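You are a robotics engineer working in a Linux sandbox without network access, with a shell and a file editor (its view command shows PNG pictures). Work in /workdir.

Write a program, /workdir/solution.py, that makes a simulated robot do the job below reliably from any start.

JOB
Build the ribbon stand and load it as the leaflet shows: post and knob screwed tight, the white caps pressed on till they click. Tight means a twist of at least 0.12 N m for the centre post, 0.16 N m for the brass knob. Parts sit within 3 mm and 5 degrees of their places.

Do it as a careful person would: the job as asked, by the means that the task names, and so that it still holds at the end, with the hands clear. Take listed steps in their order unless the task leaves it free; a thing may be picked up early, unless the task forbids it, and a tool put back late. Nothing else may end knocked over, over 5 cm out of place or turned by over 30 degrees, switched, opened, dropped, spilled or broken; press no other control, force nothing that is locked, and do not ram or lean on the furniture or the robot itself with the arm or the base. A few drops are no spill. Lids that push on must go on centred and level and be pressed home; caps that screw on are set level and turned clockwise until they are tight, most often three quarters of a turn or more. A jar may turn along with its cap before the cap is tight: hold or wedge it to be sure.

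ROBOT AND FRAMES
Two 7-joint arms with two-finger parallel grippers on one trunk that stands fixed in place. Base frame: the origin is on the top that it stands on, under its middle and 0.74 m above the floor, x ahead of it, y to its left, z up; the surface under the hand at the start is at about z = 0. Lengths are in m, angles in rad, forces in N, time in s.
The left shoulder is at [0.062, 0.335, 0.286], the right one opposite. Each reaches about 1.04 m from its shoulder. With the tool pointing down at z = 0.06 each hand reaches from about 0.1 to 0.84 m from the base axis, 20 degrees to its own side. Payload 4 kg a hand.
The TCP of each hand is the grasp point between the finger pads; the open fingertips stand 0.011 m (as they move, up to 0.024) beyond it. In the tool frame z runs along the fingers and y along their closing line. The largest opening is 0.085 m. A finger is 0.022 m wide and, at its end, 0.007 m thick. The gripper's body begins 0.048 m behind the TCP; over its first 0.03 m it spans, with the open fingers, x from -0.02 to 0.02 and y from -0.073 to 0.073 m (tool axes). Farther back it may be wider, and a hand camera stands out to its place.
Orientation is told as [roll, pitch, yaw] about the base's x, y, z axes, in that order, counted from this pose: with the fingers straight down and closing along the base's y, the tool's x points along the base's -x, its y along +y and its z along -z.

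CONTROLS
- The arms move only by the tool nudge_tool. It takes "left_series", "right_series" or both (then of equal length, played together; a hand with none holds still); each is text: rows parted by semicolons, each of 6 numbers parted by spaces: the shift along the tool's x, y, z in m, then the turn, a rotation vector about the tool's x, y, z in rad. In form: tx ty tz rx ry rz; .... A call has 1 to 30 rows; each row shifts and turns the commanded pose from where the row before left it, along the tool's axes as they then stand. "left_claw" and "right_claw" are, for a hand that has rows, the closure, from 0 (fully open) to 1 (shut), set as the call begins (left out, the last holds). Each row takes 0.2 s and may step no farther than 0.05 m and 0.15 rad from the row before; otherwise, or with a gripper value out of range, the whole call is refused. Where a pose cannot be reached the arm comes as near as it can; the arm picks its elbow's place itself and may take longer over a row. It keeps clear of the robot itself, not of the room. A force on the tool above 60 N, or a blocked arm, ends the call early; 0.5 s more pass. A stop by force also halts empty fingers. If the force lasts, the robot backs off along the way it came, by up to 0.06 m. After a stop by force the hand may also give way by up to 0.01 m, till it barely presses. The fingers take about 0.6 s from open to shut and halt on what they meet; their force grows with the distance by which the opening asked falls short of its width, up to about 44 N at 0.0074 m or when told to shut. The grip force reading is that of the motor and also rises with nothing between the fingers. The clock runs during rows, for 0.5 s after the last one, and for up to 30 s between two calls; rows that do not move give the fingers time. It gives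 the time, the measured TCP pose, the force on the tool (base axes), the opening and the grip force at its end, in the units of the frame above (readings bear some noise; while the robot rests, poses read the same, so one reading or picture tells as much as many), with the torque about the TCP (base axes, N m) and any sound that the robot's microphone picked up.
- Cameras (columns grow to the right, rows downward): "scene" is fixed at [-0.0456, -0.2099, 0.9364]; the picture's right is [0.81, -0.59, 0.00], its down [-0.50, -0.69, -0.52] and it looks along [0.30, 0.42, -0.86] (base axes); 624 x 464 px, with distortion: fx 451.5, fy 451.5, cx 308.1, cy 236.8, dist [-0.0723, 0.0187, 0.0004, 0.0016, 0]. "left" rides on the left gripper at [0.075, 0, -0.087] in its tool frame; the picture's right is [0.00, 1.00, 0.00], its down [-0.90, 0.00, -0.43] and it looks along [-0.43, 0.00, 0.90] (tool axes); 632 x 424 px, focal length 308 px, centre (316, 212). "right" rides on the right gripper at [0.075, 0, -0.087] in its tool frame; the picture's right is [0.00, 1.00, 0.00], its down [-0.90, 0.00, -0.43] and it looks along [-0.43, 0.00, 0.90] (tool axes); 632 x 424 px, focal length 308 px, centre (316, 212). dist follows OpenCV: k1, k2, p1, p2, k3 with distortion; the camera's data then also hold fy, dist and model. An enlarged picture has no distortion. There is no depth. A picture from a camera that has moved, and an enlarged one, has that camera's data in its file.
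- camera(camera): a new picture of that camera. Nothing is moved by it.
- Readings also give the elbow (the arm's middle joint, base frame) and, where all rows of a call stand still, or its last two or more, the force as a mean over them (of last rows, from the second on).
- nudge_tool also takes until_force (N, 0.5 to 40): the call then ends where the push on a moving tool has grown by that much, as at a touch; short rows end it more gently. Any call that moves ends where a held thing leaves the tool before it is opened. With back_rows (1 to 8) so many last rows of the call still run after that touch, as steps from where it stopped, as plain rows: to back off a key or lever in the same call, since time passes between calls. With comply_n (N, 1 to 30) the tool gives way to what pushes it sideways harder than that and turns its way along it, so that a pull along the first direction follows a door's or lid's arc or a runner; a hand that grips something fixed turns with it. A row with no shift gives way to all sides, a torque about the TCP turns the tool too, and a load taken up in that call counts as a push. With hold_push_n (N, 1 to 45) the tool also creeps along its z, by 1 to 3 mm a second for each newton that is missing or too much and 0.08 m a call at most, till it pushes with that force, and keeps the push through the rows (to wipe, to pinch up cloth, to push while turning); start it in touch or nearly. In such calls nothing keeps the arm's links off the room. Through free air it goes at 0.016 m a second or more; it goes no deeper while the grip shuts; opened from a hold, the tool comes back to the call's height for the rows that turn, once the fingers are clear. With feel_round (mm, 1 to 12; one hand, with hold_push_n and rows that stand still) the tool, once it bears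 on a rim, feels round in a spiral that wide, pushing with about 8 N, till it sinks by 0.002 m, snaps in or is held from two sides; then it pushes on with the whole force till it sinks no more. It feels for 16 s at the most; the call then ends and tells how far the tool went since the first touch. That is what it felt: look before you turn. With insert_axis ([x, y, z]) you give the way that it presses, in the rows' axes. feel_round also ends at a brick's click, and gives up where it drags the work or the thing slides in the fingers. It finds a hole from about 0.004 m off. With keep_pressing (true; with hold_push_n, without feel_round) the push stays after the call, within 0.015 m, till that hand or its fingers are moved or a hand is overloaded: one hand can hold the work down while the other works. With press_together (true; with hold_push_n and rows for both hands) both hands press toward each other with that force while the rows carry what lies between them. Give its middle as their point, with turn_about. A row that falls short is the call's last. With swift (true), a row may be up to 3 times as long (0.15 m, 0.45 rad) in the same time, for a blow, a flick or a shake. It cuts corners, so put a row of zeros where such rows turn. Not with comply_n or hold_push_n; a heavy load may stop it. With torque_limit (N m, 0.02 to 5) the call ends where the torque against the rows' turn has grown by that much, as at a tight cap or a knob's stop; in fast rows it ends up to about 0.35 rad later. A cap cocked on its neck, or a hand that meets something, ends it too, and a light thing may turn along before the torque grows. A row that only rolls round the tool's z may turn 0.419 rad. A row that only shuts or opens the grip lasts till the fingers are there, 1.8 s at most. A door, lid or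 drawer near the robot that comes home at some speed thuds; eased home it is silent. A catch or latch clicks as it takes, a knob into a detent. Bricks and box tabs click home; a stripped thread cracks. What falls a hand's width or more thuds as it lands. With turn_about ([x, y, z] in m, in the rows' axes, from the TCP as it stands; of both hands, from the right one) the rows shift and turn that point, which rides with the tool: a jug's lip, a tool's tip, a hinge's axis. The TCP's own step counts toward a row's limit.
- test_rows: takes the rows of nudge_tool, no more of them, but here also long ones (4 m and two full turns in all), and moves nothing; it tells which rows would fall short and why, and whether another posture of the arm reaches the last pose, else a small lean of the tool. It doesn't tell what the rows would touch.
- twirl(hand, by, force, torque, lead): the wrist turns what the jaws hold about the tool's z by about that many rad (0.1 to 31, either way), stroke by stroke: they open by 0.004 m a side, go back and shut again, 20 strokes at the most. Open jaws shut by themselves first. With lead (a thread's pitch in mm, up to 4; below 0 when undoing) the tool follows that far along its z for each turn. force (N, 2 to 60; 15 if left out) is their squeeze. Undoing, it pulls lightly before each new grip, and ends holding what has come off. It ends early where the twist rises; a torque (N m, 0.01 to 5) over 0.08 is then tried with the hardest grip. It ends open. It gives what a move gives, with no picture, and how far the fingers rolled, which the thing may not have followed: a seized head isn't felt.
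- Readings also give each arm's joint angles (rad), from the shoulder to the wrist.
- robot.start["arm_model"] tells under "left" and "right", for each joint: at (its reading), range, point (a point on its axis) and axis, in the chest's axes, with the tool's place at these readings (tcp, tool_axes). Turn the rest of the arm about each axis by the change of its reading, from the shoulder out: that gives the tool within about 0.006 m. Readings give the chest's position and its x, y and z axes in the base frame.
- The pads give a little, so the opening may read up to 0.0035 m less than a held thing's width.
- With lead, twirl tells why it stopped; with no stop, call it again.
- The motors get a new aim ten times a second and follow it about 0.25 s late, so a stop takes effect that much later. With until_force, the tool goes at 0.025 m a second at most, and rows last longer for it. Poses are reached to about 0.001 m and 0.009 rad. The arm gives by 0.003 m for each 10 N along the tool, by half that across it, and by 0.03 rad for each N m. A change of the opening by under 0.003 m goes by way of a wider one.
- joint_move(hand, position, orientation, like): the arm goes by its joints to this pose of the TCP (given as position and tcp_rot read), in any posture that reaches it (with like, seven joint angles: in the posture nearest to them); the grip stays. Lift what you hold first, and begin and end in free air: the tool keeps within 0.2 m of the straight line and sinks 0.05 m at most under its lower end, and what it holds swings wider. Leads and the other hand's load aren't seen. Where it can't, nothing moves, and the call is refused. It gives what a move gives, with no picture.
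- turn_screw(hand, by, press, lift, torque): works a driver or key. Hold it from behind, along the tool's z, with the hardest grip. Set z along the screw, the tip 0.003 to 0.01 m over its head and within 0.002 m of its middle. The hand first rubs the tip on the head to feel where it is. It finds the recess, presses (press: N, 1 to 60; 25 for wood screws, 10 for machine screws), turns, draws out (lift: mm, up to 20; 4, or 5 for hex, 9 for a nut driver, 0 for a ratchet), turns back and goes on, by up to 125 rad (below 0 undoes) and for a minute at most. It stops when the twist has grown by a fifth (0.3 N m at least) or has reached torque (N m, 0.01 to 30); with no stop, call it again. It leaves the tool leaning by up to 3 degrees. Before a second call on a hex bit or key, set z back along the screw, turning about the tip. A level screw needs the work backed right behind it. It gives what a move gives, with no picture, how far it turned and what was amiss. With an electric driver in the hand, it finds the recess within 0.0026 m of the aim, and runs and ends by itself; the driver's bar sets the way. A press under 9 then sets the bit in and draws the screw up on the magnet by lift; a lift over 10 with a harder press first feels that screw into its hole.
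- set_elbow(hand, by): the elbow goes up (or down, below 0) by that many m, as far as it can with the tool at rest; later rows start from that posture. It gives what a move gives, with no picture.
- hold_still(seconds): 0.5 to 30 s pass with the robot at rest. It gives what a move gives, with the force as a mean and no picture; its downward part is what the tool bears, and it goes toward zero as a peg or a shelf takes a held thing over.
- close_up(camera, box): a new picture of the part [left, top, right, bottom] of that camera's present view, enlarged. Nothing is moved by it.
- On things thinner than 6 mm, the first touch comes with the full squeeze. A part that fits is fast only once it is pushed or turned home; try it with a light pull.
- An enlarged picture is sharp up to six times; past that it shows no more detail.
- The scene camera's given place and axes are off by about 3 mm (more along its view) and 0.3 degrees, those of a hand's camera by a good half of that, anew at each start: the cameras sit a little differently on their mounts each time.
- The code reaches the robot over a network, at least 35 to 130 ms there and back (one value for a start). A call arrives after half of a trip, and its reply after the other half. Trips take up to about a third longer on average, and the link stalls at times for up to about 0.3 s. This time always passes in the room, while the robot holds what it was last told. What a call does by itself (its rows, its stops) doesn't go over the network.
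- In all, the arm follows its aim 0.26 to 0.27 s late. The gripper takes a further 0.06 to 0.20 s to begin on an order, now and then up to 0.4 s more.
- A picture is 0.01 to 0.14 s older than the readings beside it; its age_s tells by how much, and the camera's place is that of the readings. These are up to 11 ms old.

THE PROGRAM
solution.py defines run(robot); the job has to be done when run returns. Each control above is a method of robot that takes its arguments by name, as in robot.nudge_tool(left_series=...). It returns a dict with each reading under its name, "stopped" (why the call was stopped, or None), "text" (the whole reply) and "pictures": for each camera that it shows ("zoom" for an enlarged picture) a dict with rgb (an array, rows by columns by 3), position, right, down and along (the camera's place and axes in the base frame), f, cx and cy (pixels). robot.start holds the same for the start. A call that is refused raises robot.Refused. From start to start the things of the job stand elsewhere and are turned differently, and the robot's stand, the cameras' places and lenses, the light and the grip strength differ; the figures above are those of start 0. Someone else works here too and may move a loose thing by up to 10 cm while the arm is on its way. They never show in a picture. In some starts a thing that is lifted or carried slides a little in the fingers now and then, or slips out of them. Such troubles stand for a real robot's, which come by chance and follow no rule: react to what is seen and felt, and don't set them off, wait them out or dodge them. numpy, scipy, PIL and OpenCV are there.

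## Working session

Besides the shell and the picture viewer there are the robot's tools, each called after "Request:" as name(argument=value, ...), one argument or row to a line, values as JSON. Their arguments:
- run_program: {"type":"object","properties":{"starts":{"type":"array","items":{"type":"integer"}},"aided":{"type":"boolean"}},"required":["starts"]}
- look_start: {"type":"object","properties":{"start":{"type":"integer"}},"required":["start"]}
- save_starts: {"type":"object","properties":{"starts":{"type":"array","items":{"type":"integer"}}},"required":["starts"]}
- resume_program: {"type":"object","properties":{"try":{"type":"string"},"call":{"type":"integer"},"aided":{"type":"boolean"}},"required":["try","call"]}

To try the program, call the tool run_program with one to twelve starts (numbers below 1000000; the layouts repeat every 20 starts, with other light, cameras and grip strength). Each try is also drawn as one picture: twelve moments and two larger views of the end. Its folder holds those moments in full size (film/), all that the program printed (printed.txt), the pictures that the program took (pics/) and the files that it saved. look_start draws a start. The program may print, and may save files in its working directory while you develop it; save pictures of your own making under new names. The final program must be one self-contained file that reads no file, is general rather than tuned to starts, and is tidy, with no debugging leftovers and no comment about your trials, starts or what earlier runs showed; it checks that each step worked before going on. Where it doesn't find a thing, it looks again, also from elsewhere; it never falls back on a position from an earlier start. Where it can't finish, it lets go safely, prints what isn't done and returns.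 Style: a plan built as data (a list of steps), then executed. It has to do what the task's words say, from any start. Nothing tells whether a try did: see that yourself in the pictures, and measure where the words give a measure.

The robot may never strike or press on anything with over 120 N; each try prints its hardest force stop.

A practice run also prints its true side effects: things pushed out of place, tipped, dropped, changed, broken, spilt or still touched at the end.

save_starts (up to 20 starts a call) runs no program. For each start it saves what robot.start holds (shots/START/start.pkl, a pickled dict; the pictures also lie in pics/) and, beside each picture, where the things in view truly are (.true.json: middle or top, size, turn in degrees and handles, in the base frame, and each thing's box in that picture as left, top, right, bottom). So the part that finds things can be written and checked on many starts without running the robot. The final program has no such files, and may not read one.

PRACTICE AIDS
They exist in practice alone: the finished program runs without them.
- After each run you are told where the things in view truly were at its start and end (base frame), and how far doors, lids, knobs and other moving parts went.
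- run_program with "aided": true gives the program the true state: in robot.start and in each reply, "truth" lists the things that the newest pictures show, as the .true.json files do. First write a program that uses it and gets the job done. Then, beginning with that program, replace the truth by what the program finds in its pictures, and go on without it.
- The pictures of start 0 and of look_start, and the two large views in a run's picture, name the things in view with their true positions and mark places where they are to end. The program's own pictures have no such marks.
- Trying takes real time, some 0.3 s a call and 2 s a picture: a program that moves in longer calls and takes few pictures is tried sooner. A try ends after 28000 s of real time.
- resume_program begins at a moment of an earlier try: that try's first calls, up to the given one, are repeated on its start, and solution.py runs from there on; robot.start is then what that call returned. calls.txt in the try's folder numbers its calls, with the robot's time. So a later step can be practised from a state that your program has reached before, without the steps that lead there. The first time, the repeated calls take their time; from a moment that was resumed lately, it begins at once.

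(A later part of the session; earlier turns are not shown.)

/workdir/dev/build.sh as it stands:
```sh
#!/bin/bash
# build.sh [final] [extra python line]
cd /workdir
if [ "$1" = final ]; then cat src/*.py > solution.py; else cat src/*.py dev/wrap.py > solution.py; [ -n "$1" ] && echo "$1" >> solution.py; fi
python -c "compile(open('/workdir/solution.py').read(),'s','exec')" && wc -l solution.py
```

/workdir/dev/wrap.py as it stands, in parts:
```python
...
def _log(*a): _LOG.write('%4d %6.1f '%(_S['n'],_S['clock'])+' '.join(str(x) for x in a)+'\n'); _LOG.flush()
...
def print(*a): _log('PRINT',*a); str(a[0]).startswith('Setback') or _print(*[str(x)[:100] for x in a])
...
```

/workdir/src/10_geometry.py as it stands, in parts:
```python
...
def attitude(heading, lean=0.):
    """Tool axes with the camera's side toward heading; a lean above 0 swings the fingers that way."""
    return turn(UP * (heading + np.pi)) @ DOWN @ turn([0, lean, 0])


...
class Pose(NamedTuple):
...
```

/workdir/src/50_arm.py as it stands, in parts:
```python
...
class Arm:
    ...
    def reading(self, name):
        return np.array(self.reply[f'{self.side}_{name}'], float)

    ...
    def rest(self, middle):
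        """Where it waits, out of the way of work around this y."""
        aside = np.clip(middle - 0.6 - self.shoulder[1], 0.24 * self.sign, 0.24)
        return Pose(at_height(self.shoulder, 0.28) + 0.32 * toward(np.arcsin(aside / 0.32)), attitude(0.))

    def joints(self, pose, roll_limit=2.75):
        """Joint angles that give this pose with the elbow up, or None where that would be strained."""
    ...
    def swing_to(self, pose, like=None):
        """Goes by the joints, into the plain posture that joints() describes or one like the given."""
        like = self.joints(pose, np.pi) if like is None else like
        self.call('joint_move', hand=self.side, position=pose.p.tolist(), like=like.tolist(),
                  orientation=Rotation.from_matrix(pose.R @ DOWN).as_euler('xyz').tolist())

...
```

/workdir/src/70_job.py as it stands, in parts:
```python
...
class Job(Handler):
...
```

```bash
cd /workdir && for d in runs/021_*; do echo "## $d"; grep -B2 -E "refused|no free way" $d/log.txt | cut -c1-150 | head -24; done; grep -h swing runs/021_*/log.txt | awk '{print}' | cut -c1-150 | head -40
```

```text
## runs/021_start0
 447  750.7    inspect -> [ 0.4127 -0.1879  0.0118] ax[ 0.006 -0.001  1.   ]
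 447  750.7  grasp left cost 1.09 [ 0.4179 -0.1817  0.0284] h0.88 l-0.65 held [ 0.0036 -0.      0.0181] slant -0.65 put None
 447  750.7 PRINT Setback: there is no free way for the hand.
--
 550  922.2     travel l [ 0.1413 -0.0498  0.2209] h0.00 l0.00 q3 -1.7 q7 -0.6 err [1.4 0.5 0.9]
 551  923.3     swing l [ 0.14   -0.0499  0.2196] h0.00 l0.00 q3 -1.6 q7 -0.5 err [ 0.1  0.4 -0.4]
 552  923.3 PRINT Setback: the robot refused a move (it found no way there; nothing moved).
--
 609 1037.1     travel l [ 0.139  -0.0514  0.2189] h0.00 l-0.00 q3 -1.7 q7 -0.6 err [-0.6 -1.1 -1.1]
 610 1038.2     swing l [ 0.1396 -0.05    0.2196] h0.00 l-0.00 q3 -1.6 q7 -0.5 err [-0.   0.3 -0.4]
 611 1038.2 PRINT Setback: the robot refused a move (it found no way there; nothing moved).
--
 668 1151.7     travel l [ 0.1383 -0.0507  0.2199] h0.00 l-0.00 q3 -1.7 q7 -0.6 err [-1.8 -0.5 -0.1]
 669 1153.1     swing l [ 0.1398 -0.0496  0.2199] h0.00 l-0.00 q3 -1.6 q7 -0.5 err [-0.3  0.6 -0.1]
 670 1153.1 PRINT Setback: the robot refused a move (it found no way there; nothing moved).
--
 728 1268.8     travel l [ 0.1413 -0.0526  0.2191] h0.00 l0.00 q3 -1.7 q7 -0.6 err [ 1.6 -2.3 -0.9]
 729 1270.0     swing l [ 0.1401 -0.0503  0.2197] h0.00 l0.00 q3 -1.6 q7 -0.5 err [ 0.4 -0.  -0.3]
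 730 1270.0 PRINT Setback: the robot refused a move (it found no way there; nothing moved).
--
 787 1385.0     travel l [ 0.1383 -0.0517  0.219 ] h-0.00 l0.00 q3 -1.7 q7 -0.6 err [-1.8 -1.5 -1. ]
 788 1386.1     swing l [ 0.1396 -0.0499  0.2204] h-0.00 l0.00 q3 -1.6 q7 -0.5 err [-0.5  0.3  0.4]
 789 1386.1 PRINT Setback: the robot refused a move (it found no way there; nothing moved).
## runs/021_start19
 608 1076.3     swing l [0.1398 0.5311 0.2205] h-0.00 l-0.00 q3 0.0 q7 1.2 err [-0.1  0.2  0.5]
 612 1085.5     travel l [ 0.1403 -0.0481  0.2215] h0.00 l-0.00 q3 -1.7 q7 -0.6 err [0.2 1.  1.5]
 613 1085.5 PRINT Setback: the robot refused a move (it found no way there; nothing moved).
--
 666 1190.4     swing l [0.1405 0.5317 0.2203] h0.01 l0.00 q3 0.0 q7 1.2 err [0.1 0.9 0.3]
 670 1199.5     travel l [ 0.1384 -0.0489  0.2194] h0.01 l0.00 q3 -1.7 q7 -0.6 err [-1.2  0.3 -0.6]
 671 1199.5 PRINT Setback: the robot refused a move (it found no way there; nothing moved).
--
 725 1306.8     swing l [0.1403 0.5313 0.2199] h0.00 l0.00 q3 0.0 q7 1.2 err [ 0.2  0.4 -0.1]
 729 1316.1     travel l [ 0.1421 -0.0482  0.2198] h-0.00 l0.00 q3 -1.7 q7 -0.6 err [ 2.1  0.9 -0.2]
 730 1316.1 PRINT Setback: the robot refused a move (it found no way there; nothing moved).
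--
 783 1420.2     swing l [0.1399 0.531  0.2204] h0.00 l-0.00 q3 -0.0 q7 1.2 err [-0.5  0.2  0.4]
 787 1429.4     travel l [ 0.1412 -0.05    0.2207] h0.00 l0.00 q3 -1.7 q7 -0.6 err [ 1.5 -0.9  0.7]
 788 1429.4 PRINT Setback: the robot refused a move (it found no way there; nothing moved).
--
 841 1531.5     swing l [0.1402 0.5308 0.2197] h0.00 l-0.00 q3 0.0 q7 1.2 err [ 0.2 -0.1 -0.3]
 845 1540.6     travel l [ 0.1415 -0.0496  0.221 ] h-0.00 l-0.00 q3 -1.7 q7 -0.6 err [ 1.5 -0.5  1. ]
 846 1540.6 PRINT Setback: the robot refused a move (it found no way there; nothing moved).
## runs/021_start2
## runs/021_start3
 604 1030.8     travel r [0.1558 0.1457 0.1798] h1.13 l0.40 q3 -2.0 q7 0.6 err [-0.3 -1.9 -1. ]
 605 1032.1     swing r [0.1555 0.1479 0.1804] h1.13 l0.40 q3 -1.8 q7 0.7 err [-0.6  0.3 -0.4]
 606 1032.1 PRINT Setback: the robot refused a move (it found no way there; nothing moved).
## runs/021_start8
 308  601.2    inspect -> [ 0.504  -0.2214  0.0132] ax[-0.001 -0.001  1.   ]
 308  601.2  grasp left cost 1.23 [ 0.496  -0.2213  0.0297] h3.13 l-0.65 held [0.0036 0.     0.0181] slant -0.65 put None
 308  601.2 PRINT Setback: there is no free way for the hand.
--
 805 1458.2     swing l [0.1402 0.5688 0.2197] h-0.00 l0.00 q3 0.1 q7 1.3 err [ 0.1 -0.2 -0.3]
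 809 1468.7     travel l [ 0.1356 -0.1296  0.2189] h-0.52 l-0.01 q3 -2.0 q7 -0.3 err [ 2.2  0.7 -1.1]
 810 1468.7 PRINT Setback: the robot refused a move (it found no way there; nothing moved).
## runs/021_start9
 593 1066.6     swing l [0.1399 0.569  0.2201] h0.00 l0.00 q3 0.1 q7 1.3 err [0.  0.1 0.1]
 597 1077.0     travel l [ 0.1343 -0.1305  0.2183] h-0.52 l0.00 q3 -2.0 q7 -0.3 err [ 1.3 -0.1 -1.7]
 598 1077.0 PRINT Setback: the robot refused a move (it found no way there; nothing moved).
   1    6.0     swing r [0.3199 0.1032 0.2998] h1.57 l-0.00 q3 -0.0 q7 0.5 err [-0.1 -0.1 -0.2]
  14   21.1     swing l [0.3199 0.2432 0.2999] h1.57 l0.00 q3 -0.0 q7 -1.9 err [-0.1 -0.1 -0.1]
  34   57.1     swing r [0.2683 0.1968 0.1231] h2.28 l-0.00 q3 -0.0 q7 1.1 err [-0.3  0.2  0.1]
  39   68.6     swing r [0.3859 0.1938 0.1932] h-1.56 l-0.40 q3 0.0 q7 -2.2 err [-0.1  0.  -0.3]
  71  131.4     swing l [0.1529 0.1972 0.1354] h-2.30 l-0.40 q3 -1.6 q7 1.6 err [ 0.1  0.2 -0. ]
  74  136.7     swing l [0.4787 0.3754 0.1904] h-2.31 l-0.00 q3 -2.2 q7 3.0 err [ 0.2  0.4 -0.1]
  75  142.4     swing l [0.4786 0.3755 0.1901] h-2.30 l-0.00 q3 -0.9 q7 2.0 err [ 0.1  0.5 -0.4]
  76  144.3     swing l [0.4792 0.3754 0.1905] h-2.30 l0.00 q3 -0.5 q7 2.2 err [0.7 0.4 0. ]
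  77  146.2     swing l [0.4786 0.3753 0.19  ] h-2.31 l0.00 q3 -0.0 q7 2.4 err [ 0.1  0.3 -0.5]
 106  296.4     swing l [0.2893 0.3165 0.2027] h-2.64 l0.00 q3 -0.8 q7 2.6 err [-0.1  0.1 -0.3]
 107  298.4     swing l [0.2894 0.3167 0.203 ] h-2.64 l0.00 q3 -0.4 q7 2.6 err [-0.   0.3  0. ]
 108  300.4     swing l [0.2892 0.3165 0.2028] h-2.64 l0.00 q3 -0.1 q7 2.6 err [-0.2  0.1 -0.2]
 220  444.1     swing l [0.4003 0.3147 0.2039] h-0.57 l0.00 q3 0.0 q7 0.5 err [-0.1 -0.6 -0.1]
 343  611.7     swing l [0.3842 0.1599 0.1379] h0.86 l0.00 q3 0.0 q7 -1.3 err [-0.3  0.4 -0.1]
 435  734.1     swing l [0.2781 0.3919 0.1609] h-0.61 l-0.01 q3 -0.1 q7 0.9 err [ 0.2  0.7 -0.1]
 439  739.8     swing l [0.2215 0.2347 0.1615] h-0.08 l-0.00 q3 -0.1 q7 -0.4 err [ 0.1 -0.   0.5]
 454  763.4     swing l [ 0.3896 -0.0981  0.1114] h-2.18 l0.00 q3 -0.0 q7 1.3 err [0.4 0.6 0.1]
 486  812.0     swing l [0.3612 0.1592 0.1639] h0.60 l-0.00 q3 0.0 q7 -1.1 err [ 0.1  0.2 -0.1]
 516  851.2     swing l [0.2093 0.3809 0.2197] h1.13 l-0.00 q3 0.0 q7 -0.8 err [ 0.5  0.4 -0.3]
 520  860.1     swing l [0.2088 0.0212 0.2204] h1.13 l-0.00 q3 -0.0 q7 -2.2 err [-0.   0.7  0.4]
 524  869.3     swing l [0.4873 0.5152 0.2201] h1.12 l-0.00 q3 0.0 q7 -0.7 err [ 0.  -0.2  0.1]
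 535  894.0     swing r [ 0.2064 -0.2061  0.1678] h-1.57 l-0.00 q3 -0.1 q7 -2.3 err [0.5 0.1 0.3]
 546  913.0     swing l [0.1399 0.5303 0.2197] h0.00 l0.00 q3 0.0 q7 1.2 err [-0.4  0.6 -0.3]
 551  923.3     swing l [ 0.14   -0.0499  0.2196] h0.00 l0.00 q3 -1.6 q7 -0.5 err [ 0.1  0.4 -0.4]
 556  933.5     swing l [0.311  0.1807 0.2196] h0.00 l-0.00 q3 -0.9 q7 -0.7 err [-0.3  0.2 -0.4]
 557  935.3     swing l [0.3114 0.1806 0.2198] h0.00 l-0.00 q3 -0.5 q7 -0.6 err [ 0.1  0.1 -0.2]
 558  937.2     swing l [0.3114 0.1807 0.2195] h0.00 l-0.00 q3 -0.1 q7 -0.5 err [ 0.1  0.2 -0.5]
 574  963.8     swing l [0.1391 0.49   0.2202] h0.00 l-0.00 q3 0.0 q7 1.1 err [-0.5  0.3  0.2]
 578  973.7     swing l [0.1398 0.1298 0.2202] h0.01 l-0.00 q3 -0.8 q7 -1.0 err [0.1 0.1 0.2]
 579  976.8     swing l [0.14   0.1298 0.2203] h0.01 l-0.00 q3 -0.1 q7 -1.2 err [0.3 0.1 0.3]
 583  985.1     swing l [0.3908 0.5297 0.2203] h0.01 l0.00 q3 0.5 q7 0.7 err [0.4 0.3 0.3]
 584  987.1     swing l [0.3904 0.5293 0.2199] h0.00 l-0.00 q3 0.0 q7 0.6 err [ 0.  -0.1 -0.1]
 605 1027.9     swing l [0.14   0.5298 0.2205] h0.01 l-0.00 q3 -0.0 q7 1.2 err [-0.3  0.1  0.5]
 610 1038.2     swing l [ 0.1396 -0.05    0.2196] h0.00 l-0.00 q3 -1.6 q7 -0.5 err [-0.   0.3 -0.4]
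 615 1048.1     swing l [0.3114 0.1805 0.2198] h0.01 l0.00 q3 -0.9 q7 -0.7 err [-0.   0.1 -0.2]
 616 1049.9     swing l [0.3113 0.1806 0.2198] h0.01 l0.00 q3 -0.5 q7 -0.6 err [-0.1  0.2 -0.2]
 617 1051.9     swing l [0.3117 0.1807 0.2196] h0.01 l0.00 q3 -0.0 q7 -0.5 err [ 0.3  0.3 -0.4]
 633 1078.4     swing l [0.1396 0.4901 0.2205] h0.01 l-0.00 q3 0.0 q7 1.1 err [-0.   0.4  0.5]
 637 1088.3     swing l [0.1391 0.1302 0.2195] h0.01 l0.00 q3 -0.8 q7 -1.0 err [-0.4  0.5 -0.5]
 638 1091.4     swing l [0.1394 0.1296 0.2195] h0.01 l0.00 q3 -0.1 q7 -1.2 err [-0.1 -0.1 -0.5]
```

View /workdir/runs/021_start0/film.png

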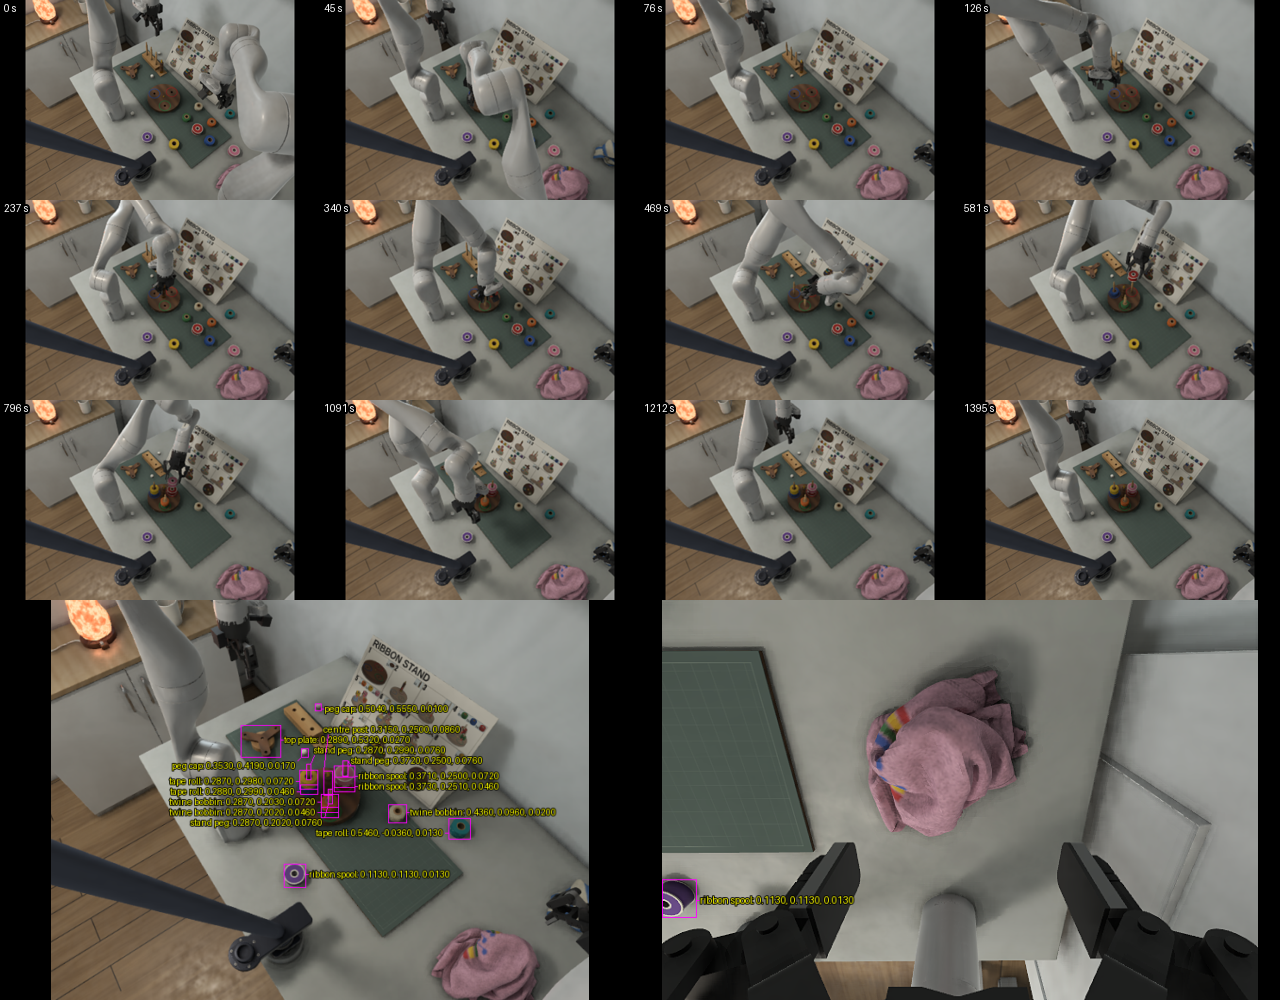

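```bash
cd /workdir && grep -E "travel|swing" runs/021_start2/log.txt | cut -c1-110 | head -24; ls runs/021_start0/film
```

```text
   1    5.1     swing r [ 0.3197 -0.1741  0.3   ] h1.57 l0.00 q3 -0.3 q7 1.0 err [-0.3  0.3  0. ]
  14   33.6     swing l [ 0.3199 -0.0345  0.2999] h1.57 l0.00 q3 0.0 q7 -2.5 err [-0.1 -0.1 -0.1]
  27   56.4     travel r [ 0.2453 -0.0531  0.1221] h-1.37 l-0.00 q3 -0.3 q7 -2.5 err [ 1.8  1.2 -0.9]
  30   60.9     travel r [0.2507 0.0164 0.233 ] h0.03 l0.00 q3 -0.7 q7 -1.3 err [-1.  -1.7  0. ]
  31   63.5     swing r [0.2518 0.0184 0.2332] h0.04 l-0.00 q3 0.0 q7 -1.0 err [0.1 0.3 0.2]
  34   68.2     travel r [ 0.3729 -0.1471  0.0935] h1.43 l0.41 q3 -0.8 q7 1.0 err [1.8 1.7 1. ]
  35   72.3     swing r [ 0.371  -0.1492  0.0925] h1.44 l0.40 q3 -0.0 q7 2.1 err [-0.1 -0.4 -0. ]
  38   76.5     travel r [ 0.2231 -0.0537  0.1945] h2.30 l-0.40 q3 0.3 q7 0.8 err [-0.8  1.2  1. ]
  41   83.3     travel r [ 0.2733 -0.5697  0.2807] h0.00 l0.00 q3 1.6 q7 0.6 err [1.8 0.4 0.7]
  42   89.3     travel l [ 0.2481 -0.0379  0.121 ] h1.21 l0.00 q3 0.2 q7 -2.1 err [ 2.6 -2.6 -2. ]
  45   93.8     travel l [ 0.2429 -0.1064  0.2337] h-0.18 l0.00 q3 -0.1 q7 -1.0 err [-0.2  1.6  0.7]
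  48   97.3     travel l [0.34   0.0151 0.1236] h-0.53 l-0.00 q3 -0.1 q7 -0.4 err [-1.7 -0.3  0.6]
  51  102.8     travel l [ 0.2268 -0.0316  0.1921] h-2.46 l-0.40 q3 -0.6 q7 0.6 err [ 0.5  0.2 -1.4]
  52  104.9     swing l [ 0.2265 -0.0321  0.1938] h-2.46 l-0.40 q3 -0.0 q7 0.9 err [ 0.2 -0.3  0.3]
  55  115.6     travel l [0.2581 0.0643 0.0984] h-2.46 l-0.00 q3 -0.2 q7 1.4 err [-0.4 -0.5 -0.6]
  58  119.0     travel l [0.2518 0.1899 0.0986] h-2.98 l0.00 q3 -0.3 q7 2.2 err [-2.9 -1.4 -0.4]
  61  122.7     travel l [0.2457 0.0795 0.0998] h-2.98 l0.00 q3 -0.3 q7 1.8 err [-1.   0.3  0.8]
  64  126.2     travel l [ 0.271  -0.0585  0.0996] h-2.98 l0.00 q3 -0.3 q7 1.7 err [1.6 0.4 0.6]
  67  129.7     travel l [0.2222 0.0047 0.0921] h-2.98 l0.00 q3 -0.3 q7 1.6 err [-0.3  3.4  0.1]
  70  133.1     travel l [ 0.2439 -0.1415  0.0914] h-2.98 l-0.01 q3 -0.3 q7 1.6 err [-1.5 -4.6 -0.6]
  73  138.0     travel l [0.4439 0.0496 0.1885] h-2.98 l0.00 q3 -0.3 q7 2.2 err [ 4.4  2.  -2. ]
  76  141.4     travel l [0.4172 0.1855 0.1915] h-2.98 l0.00 q3 -0.3 q7 2.5 err [ 0.5 -0.3  1. ]
  79  145.9     travel l [0.4189 0.1148 0.1592] h-1.98 l-0.00 q3 -0.1 q7 1.4 err [-1.4 -0.  -0.3]
  89  159.0     travel l [ 0.3149 -0.0486  0.1332] h-1.98 l0.00 q3 -0.1 q7 0.9 err [ 0.1  1.6 -3.1]
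00_0s.png
01_45s.png
02_76s.png
03_126s.png
04_237s.png
05_340s.png
06_469s.png
07_581s.png
08_796s.png
09_1091s.png
10_1212s.png
11_1395s.png
```

```bash
cd /workdir && cat > dev/e2.py <<'EOF'
def _run(robot):
    job=Job(robot); L,R=job.arms
    R.swing_to(R.rest(job.middle))
    for arm,other in ((L,R),(R,L)):
      for z in (0.24,0.13):
        for y in (0.15,0.05,-0.05,-0.15):
            arm.swing_to(Pose(np.array([0.3,y*arm.sign,z]),attitude(-0.7*arm.sign)))
            for x in (0.25,0.22,0.19,0.16,0.13):
                p=Pose(np.array([x,y*arm.sign,z]),attitude(-0.7*arm.sign))
                if arm.joints(p) is None: continue
                try: arm.swing_to(p); r='ok'
                except Mishap as m: r=str(m)
                _log('T',arm.side,p.p,r[:20],arm.reading('joint angles').round(2),arm.joints(p).round(2),arm.reading('elbow').round(3))
                if r!='ok' or abs(arm.reading('joint angles')[2])>0.2: break
      arm.swing_to(Pose(np.array([0.3,0,0.28]),attitude(0.)))
      arm.swing_to(arm.rest(job.middle))
EOF
dev/build.sh "$(cat dev/e2.py)"
```

```text
1662 solution.py
```

Request:
run_program(
  starts=[0],
  aided=true,
)

```text
start 0: the program ran to its end; ended at 144 s after 99 calls; force stops 0; side effects: none; picture: runs/022_start0/film.png
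truly, at the start (base frame, m): stand peg middle [0.42, 0.57, 0.076], turned -90.0 degrees; stand peg middle [0.42, 0.52, 0.076], turned -90.0 degrees; stand peg middle [0.42, 0.47, 0.076], turned -90.0 degrees; ribbon spool middle [0.342, 0.0, 0.02], turned 41.0 degrees; ribbon spool middle [0.413, -0.188, 0.013], turned 110.0 degrees; ribbon spool middle [0.113, 0.113, 0.013], turned -123.0 degrees; tape roll middle [0.351, -0.081, 0.02], turned -26.0 degrees; tape roll middle [0.198, 0.007, 0.02], turned 32.0 degrees; tape roll middle [0.546, -0.036, 0.013], turned 14.0 degrees; twine bobbin middle [0.34, 0.083, 0.02], turned 11.0 degrees; twine bobbin middle [0.428, -0.015, 0.02], turned 34.0 degrees; twine bobbin middle [0.436, 0.096, 0.02], turned -146.0 degrees; top plate middle [0.289, 0.532, 0.027], turned -80.0 degrees; centre post middle [0.42, 0.415, 0.066], turned -90.0 degrees; peg cap middle [0.504, 0.555, 0.01], turned 176.0 degrees; peg cap middle [0.353, 0.419, 0.017], turned -42.0 degrees
truly, at the end (base frame, m): stand peg middle [0.42, 0.57, 0.076], turned -90.0 degrees; stand peg middle [0.42, 0.52, 0.076], turned -90.0 degrees; stand peg middle [0.42, 0.47, 0.076], turned -90.0 degrees; ribbon spool middle [0.342, 0.0, 0.02], turned 41.0 degrees; ribbon spool middle [0.413, -0.188, 0.013], turned 110.0 degrees; ribbon spool middle [0.113, 0.113, 0.013], turned -123.0 degrees; tape roll middle [0.351, -0.081, 0.02], turned -26.0 degrees; tape roll middle [0.198, 0.007, 0.02], turned 32.0 degrees; tape roll middle [0.546, -0.036, 0.013], turned 14.0 degrees; twine bobbin middle [0.34, 0.083, 0.02], turned 11.0 degrees; twine bobbin middle [0.428, -0.015, 0.02], turned 34.0 degrees; twine bobbin middle [0.436, 0.096, 0.02], turned -146.0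 degrees; top plate middle [0.289, 0.532, 0.027], turned -80.0 degrees; centre post middle [0.42, 0.415, 0.066], turned -90.0 degrees; peg cap middle [0.504, 0.555, 0.01], turned 176.0 degrees; peg cap middle [0.353, 0.419, 0.017], turned -42.0 degrees
```

```bash
cd /workdir && grep -E " T |Error|STOP" runs/022_*/log.txt | cut -c6-200
```

```text
  16.5 T left [0.25 0.15 0.24] ok [ 0.69 -0.02 -0.06  2.12  0.    1.04 -0.06] [ 0.76 -0.03  0.    2.12  0.    1.05 -0.06] [0.055 0.341 0.706]
  17.6 T left [0.22 0.15 0.24] ok [ 0.72 -0.08 -0.11  2.16 -0.01  1.05 -0.13] [ 0.85 -0.08  0.    2.17  0.    1.05 -0.15] [0.042 0.356 0.702]
  18.7 T left [0.19 0.15 0.24] ok [ 0.89 -0.12 -0.05  2.21 -0.    1.06 -0.24] [ 0.95 -0.12  0.    2.21  0.    1.06 -0.25] [0.033 0.372 0.704]
  19.8 T left [0.16 0.15 0.24] ok [ 1.01 -0.17 -0.04  2.24 -0.    1.07 -0.35] [ 1.06 -0.17  0.    2.24  0.    1.07 -0.36] [0.026 0.391 0.703]
  21.0 T left [0.13 0.15 0.24] ok [ 1.14 -0.2  -0.04  2.26 -0.01  1.08 -0.48] [ 1.2  -0.2   0.    2.26  0.    1.08 -0.5 ] [0.031 0.41  0.703]
  24.0 T left [0.25 0.05 0.24] ok [ 0.92  0.15 -0.05  1.93  0.01  1.06 -0.29] [ 0.98  0.15  0.    1.93  0.    1.06 -0.28] [0.103 0.284 0.703]
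  25.0 T left [0.22 0.05 0.24] ok [ 0.97  0.12 -0.09  1.97  0.01  1.06 -0.37] [ 1.05  0.12  0.    1.97  0.    1.06 -0.35] [0.092 0.291 0.702]
  26.0 T left [0.19 0.05 0.24] ok [ 1.12  0.08 -0.01  2.    0.    1.05 -0.44] [ 1.14  0.08  0.    2.    0.    1.05 -0.44] [0.082 0.3   0.706]
  27.1 T left [0.16 0.05 0.24] ok [ 1.17  0.06 -0.06  2.03  0.01  1.05 -0.53] [ 1.23  0.06  0.    2.03  0.    1.05 -0.53] [0.076 0.31  0.706]
  28.2 T left [0.13 0.05 0.24] ok [ 1.22  0.04 -0.11  2.05  0.01  1.05 -0.63] [ 1.33  0.04  0.    2.05  0.    1.05 -0.63] [0.07  0.314 0.708]
  31.4 T left [ 0.25 -0.05  0.24] ok [ 1.08  0.34 -0.04  1.67  0.02  1.13 -0.42] [ 1.11  0.34  0.    1.67  0.    1.13 -0.41] [0.131 0.212 0.683]
  32.4 T left [ 0.22 -0.05  0.24] ok [ 1.13  0.31 -0.06  1.71  0.02  1.12 -0.5 ] [ 1.17  0.31  0.    1.71  0.    1.12 -0.47] [0.122 0.215 0.684]
  33.4 T left [ 0.19 -0.05  0.24] ok [ 1.22  0.29 -0.02  1.74  0.01  1.11 -0.55] [ 1.24  0.29  0.    1.74  0.    1.11 -0.54] [0.107 0.218 0.69 ]
  34.4 T left [ 0.16 -0.05  0.24] ok [ 1.28  0.27 -0.05  1.77  0.02  1.1  -0.63] [ 1.31  0.27  0.    1.77  0.    1.1  -0.61] [0.098 0.226 0.69 ]
  35.4 T left [ 0.13 -0.05  0.24] ok [ 1.33  0.26 -0.07  1.79  0.02  1.1  -0.71] [ 1.39  0.26  0.    1.79  0.    1.1  -0.69] [0.089 0.224 0.695]
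  38.6 T left [ 0.25 -0.15  0.24] ok [ 1.2   0.54  0.    1.34  0.    1.25 -0.5 ] [ 1.19  0.54  0.    1.34  0.    1.26 -0.49] [0.143 0.132 0.648]
  39.5 T left [ 0.22 -0.15  0.24] ok [ 1.24  0.52 -0.01  1.38  0.    1.24 -0.56] [ 1.25  0.52  0.    1.38  0.    1.24 -0.55] [0.131 0.133 0.653]
  40.5 T left [ 0.19 -0.15  0.24] ok [ 1.3   0.5  -0.02  1.42  0.01  1.23 -0.62] [ 1.31  0.5   0.    1.42  0.    1.23 -0.61] [0.124 0.142 0.657]
  41.5 T left [ 0.16 -0.15  0.24] ok [ 1.35  0.48 -0.03  1.44  0.02  1.22 -0.68] [ 1.37  0.48  0.    1.44  0.    1.22 -0.67] [0.107 0.141 0.658]
  42.4 T left [ 0.13 -0.15  0.24] ok [ 1.4   0.47 -0.04  1.46  0.02  1.21 -0.74] [ 1.43  0.47  0.    1.46  0.    1.21 -0.73] [0.097 0.142 0.661]
  46.6 T left [0.25 0.15 0.13] ok [ 0.72  0.2  -0.04  2.34  0.02  0.6  -0.08] [ 0.76  0.2   0.    2.34  0.    0.6  -0.06] [0.126 0.279 0.696]
  47.6 T left [0.22 0.15 0.13] ok [ 0.78  0.16 -0.06  2.4   0.02  0.59 -0.17] [ 0.85  0.16  0.    2.4   0.    0.59 -0.15] [0.11  0.286 0.703]
  48.7 T left [0.19 0.15 0.13] ok [ 0.85  0.13 -0.1   2.44  0.03  0.57 -0.28] [ 0.95  0.12  0.    2.45  0.    0.57 -0.25] [0.097 0.295 0.706]
  49.9 T left [0.16 0.15 0.13] ok [ 1.02  0.09 -0.04  2.49  0.01  0.56 -0.38] [ 1.06  0.09  0.    2.49  0.    0.56 -0.36] [0.084 0.299 0.705]
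  52.9 T left [0.25 0.05 0.13] ok [ 0.96  0.34 -0.02  2.12  0.01  0.68 -0.29] [ 0.98  0.34  0.    2.12  0.    0.68 -0.28] [0.145 0.218 0.682]
  54.0 T left [0.22 0.05 0.13] ok [ 1.02  0.31 -0.03  2.16  0.02  0.66 -0.37] [ 1.05  0.31  0.    2.17  0.    0.67 -0.35] [0.129 0.222 0.689]
  55.0 T left [0.19 0.05 0.13] ok [ 1.1   0.29 -0.04  2.21  0.02  0.65 -0.46] [ 1.14  0.29  0.    2.21  0.    0.65 -0.44] [0.12  0.226 0.688]
  56.1 T left [0.16 0.05 0.13] ok [ 1.21  0.26 -0.02  2.24  0.01  0.64 -0.54] [ 1.23  0.26  0.    2.24  0.    0.64 -0.53] [0.106 0.229 0.692]
  57.1 T left [0.13 0.05 0.13] ok [ 1.29  0.25 -0.04  2.26  0.02  0.63 -0.65] [ 1.33  0.25  0.    2.26  0.    0.63 -0.63] [0.095 0.231 0.693]
  60.3 T left [ 0.25 -0.05  0.13] ok [ 1.09  0.49 -0.02  1.85  0.02  0.8  -0.42] [ 1.11  0.49  0.    1.85  0.    0.81 -0.41] [0.157 0.156 0.655]
  61.3 T left [ 0.22 -0.05  0.13] ok [ 1.15  0.47 -0.02  1.89  0.02  0.78 -0.49] [ 1.17  0.47  0.    1.89  0.    0.79 -0.47] [0.14  0.161 0.661]
  62.3 T left [ 0.19 -0.05  0.13] ok [ 1.22  0.45 -0.03  1.92  0.02  0.77 -0.56] [ 1.24  0.45  0.    1.92  0.    0.77 -0.54] [0.129 0.16  0.665]
  63.3 T left [ 0.16 -0.05  0.13] ok [ 1.31  0.43  0.    1.95  0.    0.76 -0.62] [ 1.31  0.43  0.    1.95  0.    0.76 -0.61] [0.106 0.162 0.671]
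  64.3 T left [ 0.13 -0.05  0.13] ok [ 1.38  0.42 -0.    1.97  0.01  0.75 -0.7 ] [ 1.39  0.42  0.    1.97  0.    0.75 -0.69] [0.097 0.163 0.669]
  67.5 T left [ 0.25 -0.15  0.13] ok [ 1.19  0.66 -0.    1.52  0.    0.96 -0.5 ] [ 1.19  0.66  0.    1.52  0.    0.97 -0.49] [0.162 0.092 0.621]
  68.4 T left [ 0.22 -0.15  0.13] ok [ 1.24  0.64 -0.    1.56  0.01  0.94 -0.56] [ 1.25  0.64  0.    1.56  0.    0.95 -0.55] [0.146 0.094 0.623]
  69.3 T left [ 0.19 -0.15  0.13] ok [ 1.3   0.62 -0.01  1.59  0.01  0.93 -0.61] [ 1.31  0.62  0.    1.59  0.    0.93 -0.61] [0.131 0.098 0.627]
  70.3 T left [ 0.16 -0.15  0.13] ok [ 1.36  0.61 -0.01  1.61  0.01  0.92 -0.68] [ 1.37  0.61  0.    1.62  0.    0.92 -0.67] [0.114 0.095 0.632]
  71.3 T left [ 0.13 -0.15  0.13] ok [ 1.42  0.6  -0.01  1.64  0.01  0.91 -0.74] [ 1.43  0.6   0.    1.63  0.    0.91 -0.73] [0.102 0.095 0.634]
  82.6 T right [ 0.25 -0.15  0.24] ok [ 0.62 -0.02 -0.13  2.12  0.    1.05 -0.06] [ 0.76 -0.03  0.    2.12 -0.    1.05 -0.06] [ 0.054 -0.34   0.706]
  83.6 T right [ 0.22 -0.15  0.24] ok [ 0.81 -0.08 -0.03  2.16  0.    1.05 -0.14] [ 0.84 -0.08  0.    2.17 -0.    1.05 -0.14] [ 0.042 -0.358  0.702]
  84.7 T right [ 0.19 -0.15  0.24] ok [ 0.93 -0.12 -0.01  2.2   0.    1.06 -0.25] [ 0.94 -0.12  0.    2.21 -0.    1.06 -0.24] [ 0.038 -0.377  0.702]
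  85.8 T right [ 0.16 -0.15  0.24] ok [ 1.03 -0.17 -0.03  2.24 -0.    1.07 -0.36] [ 1.06 -0.17  0.    2.24 -0.    1.07 -0.36] [ 0.03  -0.394  0.7  ]
  87.0 T right [ 0.13 -0.15  0.24] ok [ 1.15 -0.2  -0.04  2.26 -0.01  1.08 -0.49] [ 1.2  -0.2   0.    2.26 -0.    1.08 -0.5 ] [ 0.031 -0.407  0.698]
  90.0 T right [ 0.25 -0.05  0.24] ok [ 0.93  0.15 -0.05  1.92  0.01  1.06 -0.28] [ 0.97  0.15  0.    1.93 -0.    1.06 -0.27] [ 0.103 -0.283  0.703]
  91.0 T right [ 0.22 -0.05  0.24] ok [ 0.98  0.12 -0.08  1.97  0.01  1.06 -0.36] [ 1.05  0.12  0.    1.97 -0.    1.06 -0.35] [ 0.089 -0.29   0.705]
  92.0 T right [ 0.19 -0.05  0.24] ok [ 1.02  0.09 -0.12  2.    0.01  1.05 -0.45] [ 1.14  0.08  0.    2.   -0.    1.05 -0.44] [ 0.085 -0.303  0.707]
  93.1 T right [ 0.16 -0.05  0.24] ok [ 1.07  0.06 -0.16  2.03  0.01  1.05 -0.54] [ 1.23  0.06  0.    2.03 -0.    1.05 -0.53] [ 0.078 -0.312  0.703]
  94.6 T right [ 0.13 -0.05  0.24] ok [ 1.12  0.04 -0.21  2.05  0.01  1.05 -0.64] [ 1.33  0.04  0.    2.05 -0.    1.05 -0.63] [ 0.07  -0.316  0.704]
  97.6 T right [0.25 0.05 0.24] ok [ 1.07  0.34 -0.04  1.67  0.02  1.13 -0.42] [ 1.11  0.34  0.    1.67 -0.    1.13 -0.41] [ 0.133 -0.207  0.684]
  98.6 T right [0.22 0.05 0.24] ok [ 1.12  0.31 -0.06  1.71  0.02  1.12 -0.49] [ 1.17  0.31  0.    1.71 -0.    1.12 -0.47] [ 0.122 -0.216  0.685]
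  99.6 T right [0.19 0.05 0.24] ok [ 1.21  0.29 -0.04  1.74  0.01  1.11 -0.55] [ 1.24  0.29  0.    1.74 -0.    1.11 -0.54] [ 0.108 -0.219  0.689]
 100.6 T right [0.16 0.05 0.24] ok [ 1.26  0.27 -0.06  1.77  0.02  1.1  -0.63] [ 1.31  0.27  0.    1.77 -0.    1.1  -0.61] [ 0.101 -0.226  0.687]
 101.6 T right [0.13 0.05 0.24] ok [ 1.36  0.26 -0.03  1.79  0.01  1.1  -0.7 ] [ 1.39  0.26  0.    1.79 -0.    1.1  -0.69] [ 0.086 -0.227  0.694]
 104.8 T right [0.25 0.15 0.24] ok [ 1.19  0.54  0.    1.34  0.    1.26 -0.49] [ 1.19  0.54  0.    1.34 -0.    1.26 -0.49] [ 0.144 -0.133  0.649]
 105.7 T right [0.22 0.15 0.24] ok [ 1.24  0.52 -0.01  1.38  0.    1.24 -0.55] [ 1.25  0.52  0.    1.38 -0.    1.24 -0.55] [ 0.135 -0.131  0.65 ]
 106.8 T right [0.19 0.15 0.24] ok [ 1.29  0.5  -0.02  1.42  0.01  1.23 -0.61] [ 1.31  0.5   0.    1.42 -0.    1.23 -0.61] [ 0.119 -0.139  0.657]
 107.8 T right [0.16 0.15 0.24] ok [ 1.34  0.48 -0.03  1.44  0.01  1.21 -0.68] [ 1.37  0.48  0.    1.44 -0.    1.22 -0.67] [ 0.111 -0.142  0.66 ]
 108.8 T right [0.13 0.15 0.24] ok [ 1.4   0.47 -0.04  1.46  0.02  1.21 -0.74] [ 1.43  0.47  0.    1.46 -0.    1.21 -0.73] [ 0.097 -0.143  0.659]
 112.9 T right [ 0.25 -0.15  0.13] ok [ 0.72  0.2  -0.04  2.34  0.01  0.6  -0.07] [ 0.76  0.2   0.    2.34 -0.    0.6  -0.06] [ 0.124 -0.278  0.699]
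 114.0 T right [ 0.22 -0.15  0.13] ok [ 0.78  0.16 -0.06  2.4   0.02  0.58 -0.16] [ 0.84  0.16  0.    2.4  -0.    0.59 -0.14] [ 0.112 -0.284  0.699]
 115.0 T right [ 0.19 -0.15  0.13] ok [ 0.85  0.13 -0.09  2.44  0.02  0.57 -0.26] [ 0.94  0.12  0.    2.45 -0.    0.57 -0.24] [ 0.097 -0.292  0.705]
 116.2 T right [ 0.16 -0.15  0.13] ok [ 1.02  0.09 -0.04  2.49  0.01  0.56 -0.37] [ 1.06  0.09  0.    2.49 -0.    0.56 -0.36] [ 0.084 -0.301  0.704]
 119.4 T right [ 0.25 -0.05  0.13] ok [ 0.96  0.34 -0.01  2.12  0.01  0.68 -0.28] [ 0.97  0.34  0.    2.12 -0.    0.68 -0.27] [ 0.144 -0.219  0.682]
 120.4 T right [ 0.22 -0.05  0.13] ok [ 1.03  0.31 -0.02  2.17  0.01  0.66 -0.36] [ 1.05  0.31  0.    2.17 -0.    0.67 -0.35] [ 0.13  -0.226  0.685]
 121.5 T right [ 0.19 -0.05  0.13] ok [ 1.1   0.28 -0.04  2.21  0.02  0.65 -0.45] [ 1.14  0.29  0.    2.21 -0.    0.65 -0.44] [ 0.116 -0.23   0.69 ]
 122.5 T right [ 0.16 -0.05  0.13] ok [ 1.18  0.26 -0.06  2.24  0.03  0.64 -0.55] [ 1.23  0.26  0.    2.24 -0.    0.64 -0.53] [ 0.108 -0.232  0.69 ]
 123.6 T right [ 0.13 -0.05  0.13] ok [ 1.3   0.25 -0.03  2.26  0.01  0.63 -0.64] [ 1.33  0.25  0.    2.26 -0.    0.63 -0.63] [ 0.09  -0.23   0.692]
 126.7 T right [0.25 0.05 0.13] ok [ 1.1   0.49 -0.01  1.85  0.01  0.8  -0.41] [ 1.11  0.49  0.    1.85 -0.    0.81 -0.41] [ 0.151 -0.155  0.655]
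 127.7 T right [0.22 0.05 0.13] ok [ 1.16  0.47 -0.02  1.89  0.01  0.78 -0.48] [ 1.17  0.47  0.    1.89 -0.    0.79 -0.47] [ 0.14  -0.159  0.662]
 128.7 T right [0.19 0.05 0.13] ok [ 1.22  0.45 -0.02  1.92  0.01  0.77 -0.55] [ 1.24  0.45  0.    1.92 -0.    0.77 -0.54] [ 0.127 -0.16   0.666]
 129.7 T right [0.16 0.05 0.13] ok [ 1.31  0.44  0.    1.95 -0.    0.76 -0.61] [ 1.31  0.43  0.    1.95 -0.    0.76 -0.61] [ 0.112 -0.161  0.667]
 130.7 T right [0.13 0.05 0.13] ok [ 1.38  0.42 -0.    1.97  0.    0.75 -0.69] [ 1.39  0.42  0.    1.97 -0.    0.75 -0.69] [ 0.096 -0.162  0.67 ]
 133.9 T right [0.25 0.15 0.13] ok [ 1.19  0.66 -0.    1.52  0.    0.96 -0.49] [ 1.19  0.66  0.    1.52 -0.    0.96 -0.49] [ 0.16  -0.094  0.619]
 134.9 T right [0.22 0.15 0.13] ok [ 1.24  0.64 -0.    1.56  0.    0.94 -0.55] [ 1.25  0.64  0.    1.56 -0.    0.95 -0.55] [ 0.148 -0.094  0.623]
 135.8 T right [0.19 0.15 0.13] ok [ 1.3   0.62 -0.01  1.59  0.01  0.93 -0.61] [ 1.31  0.62  0.    1.59 -0.    0.93 -0.61] [ 0.131 -0.098  0.628]
 136.8 T right [0.16 0.15 0.13] ok [ 1.36  0.61 -0.01  1.62  0.01  0.92 -0.67] [ 1.37  0.61  0.    1.62 -0.    0.92 -0.67] [ 0.116 -0.097  0.629]
 137.8 T right [0.13 0.15 0.13] ok [ 1.41  0.6  -0.01  1.64  0.01  0.9  -0.73] [ 1.43  0.6   0.    1.64 -0.    0.91 -0.73] [ 0.103 -0.096  0.634]
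```

```bash
cd /workdir && cat > dev/slides.py <<'EOF'
import re,sys,glob,numpy as np
for f in sorted(glob.glob('/workdir/runs/%03d_*/log.txt'%int(sys.argv[1]))):
    step='';L=open(f).read().split('\n'); lows=0
    for i,l in enumerate(L):
        if '===' in l: step=' '.join(re.findall(r"'(\w+)'",l)[1:4])
        v=lambda l:np.array([float(x) for x in re.findall(r'-?\d+\.\d*',l[12:])[:6]])
        if 'held was' in l: a=v(l)
        if 'held now' in l:
            d=v(l)-a; tf=[re.search(r'share (\S+).*?(true-fit.*)?$',x).groups() for x in L[i-3:i] if 'check_grip' in x]
            big=tf and tf[0][1] and np.abs([float(x) for x in re.findall(r'-?\d+\.\d*',tf[0][1])]).max()>1.6 and 'plate' not in step
            if np.abs(d[:3]).max()>0.0015 or np.abs(d[3:]).max()>0.03 or big: print(f.split('/')[-2],l[:5],step,(d[:3]*1000).round(1),d[3:].round(3),tf)
EOF
python dev/slides.py 21; for d in runs/021_*; do echo "## $d"; awk '/===/{if(s)printf "%s:%d ", s,n; s=$5 $6; n=0} /lower.*True.*foot \[/{n++} END{print ""}' $d/log.txt | tr -d "',"; done
```

```text
021_start19   90  brown post middle [-0.7  0.2  0.1] [-0.007  0.005  0.   ] [('0.50', 'true-fit [ 0.9 -1.4  2. ]'), ('0.50', 'true-fit [ 0.9 -1.4  2. ]')]
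021_start19  398  yellow tape blue [-0.4 -0.2 -0.2] [ 0.002 -0.037  0.   ] [('0.67', 'true-fit [ 0.9 -0.2  0.1]'), ('0.67', 'true-fit [ 0.8 -0.4  0.1]')]
## runs/021_start0
brownpost:1 woodpeg:1 woodpeg:2 woodpeg:2 greenbobbin:1 bluetape:1 redspool:2 orangebobbin:1 yellowtape:1 
## runs/021_start19
brownpost:3 woodpeg:1 woodpeg:1 woodpeg:1 greenbobbin:1 bluetape:1 redspool:1 orangebobbin:1 yellowtape:1 
## runs/021_start2
brownpost:1 woodpeg:1 woodpeg:2 woodpeg:4 
## runs/021_start3
brownpost:2 woodpeg:4 woodpeg:1 woodpeg:1 greenbobbin:1 bluetape:1 redspool:1 orangebobbin:1 yellowtape:1 
## runs/021_start8
brownpost:1 woodpeg:2 woodpeg:3 woodpeg:2 greenbobbin:1 bluetape:1 redspool:1 orangebobbin:1 yellowtape:1 
## runs/021_start9
brownpost:1 woodpeg:1 woodpeg:1 woodpeg:1 greenbobbin:1 bluetape:1 redspool:1 orangebobbin:1 yellowtape:1 
```

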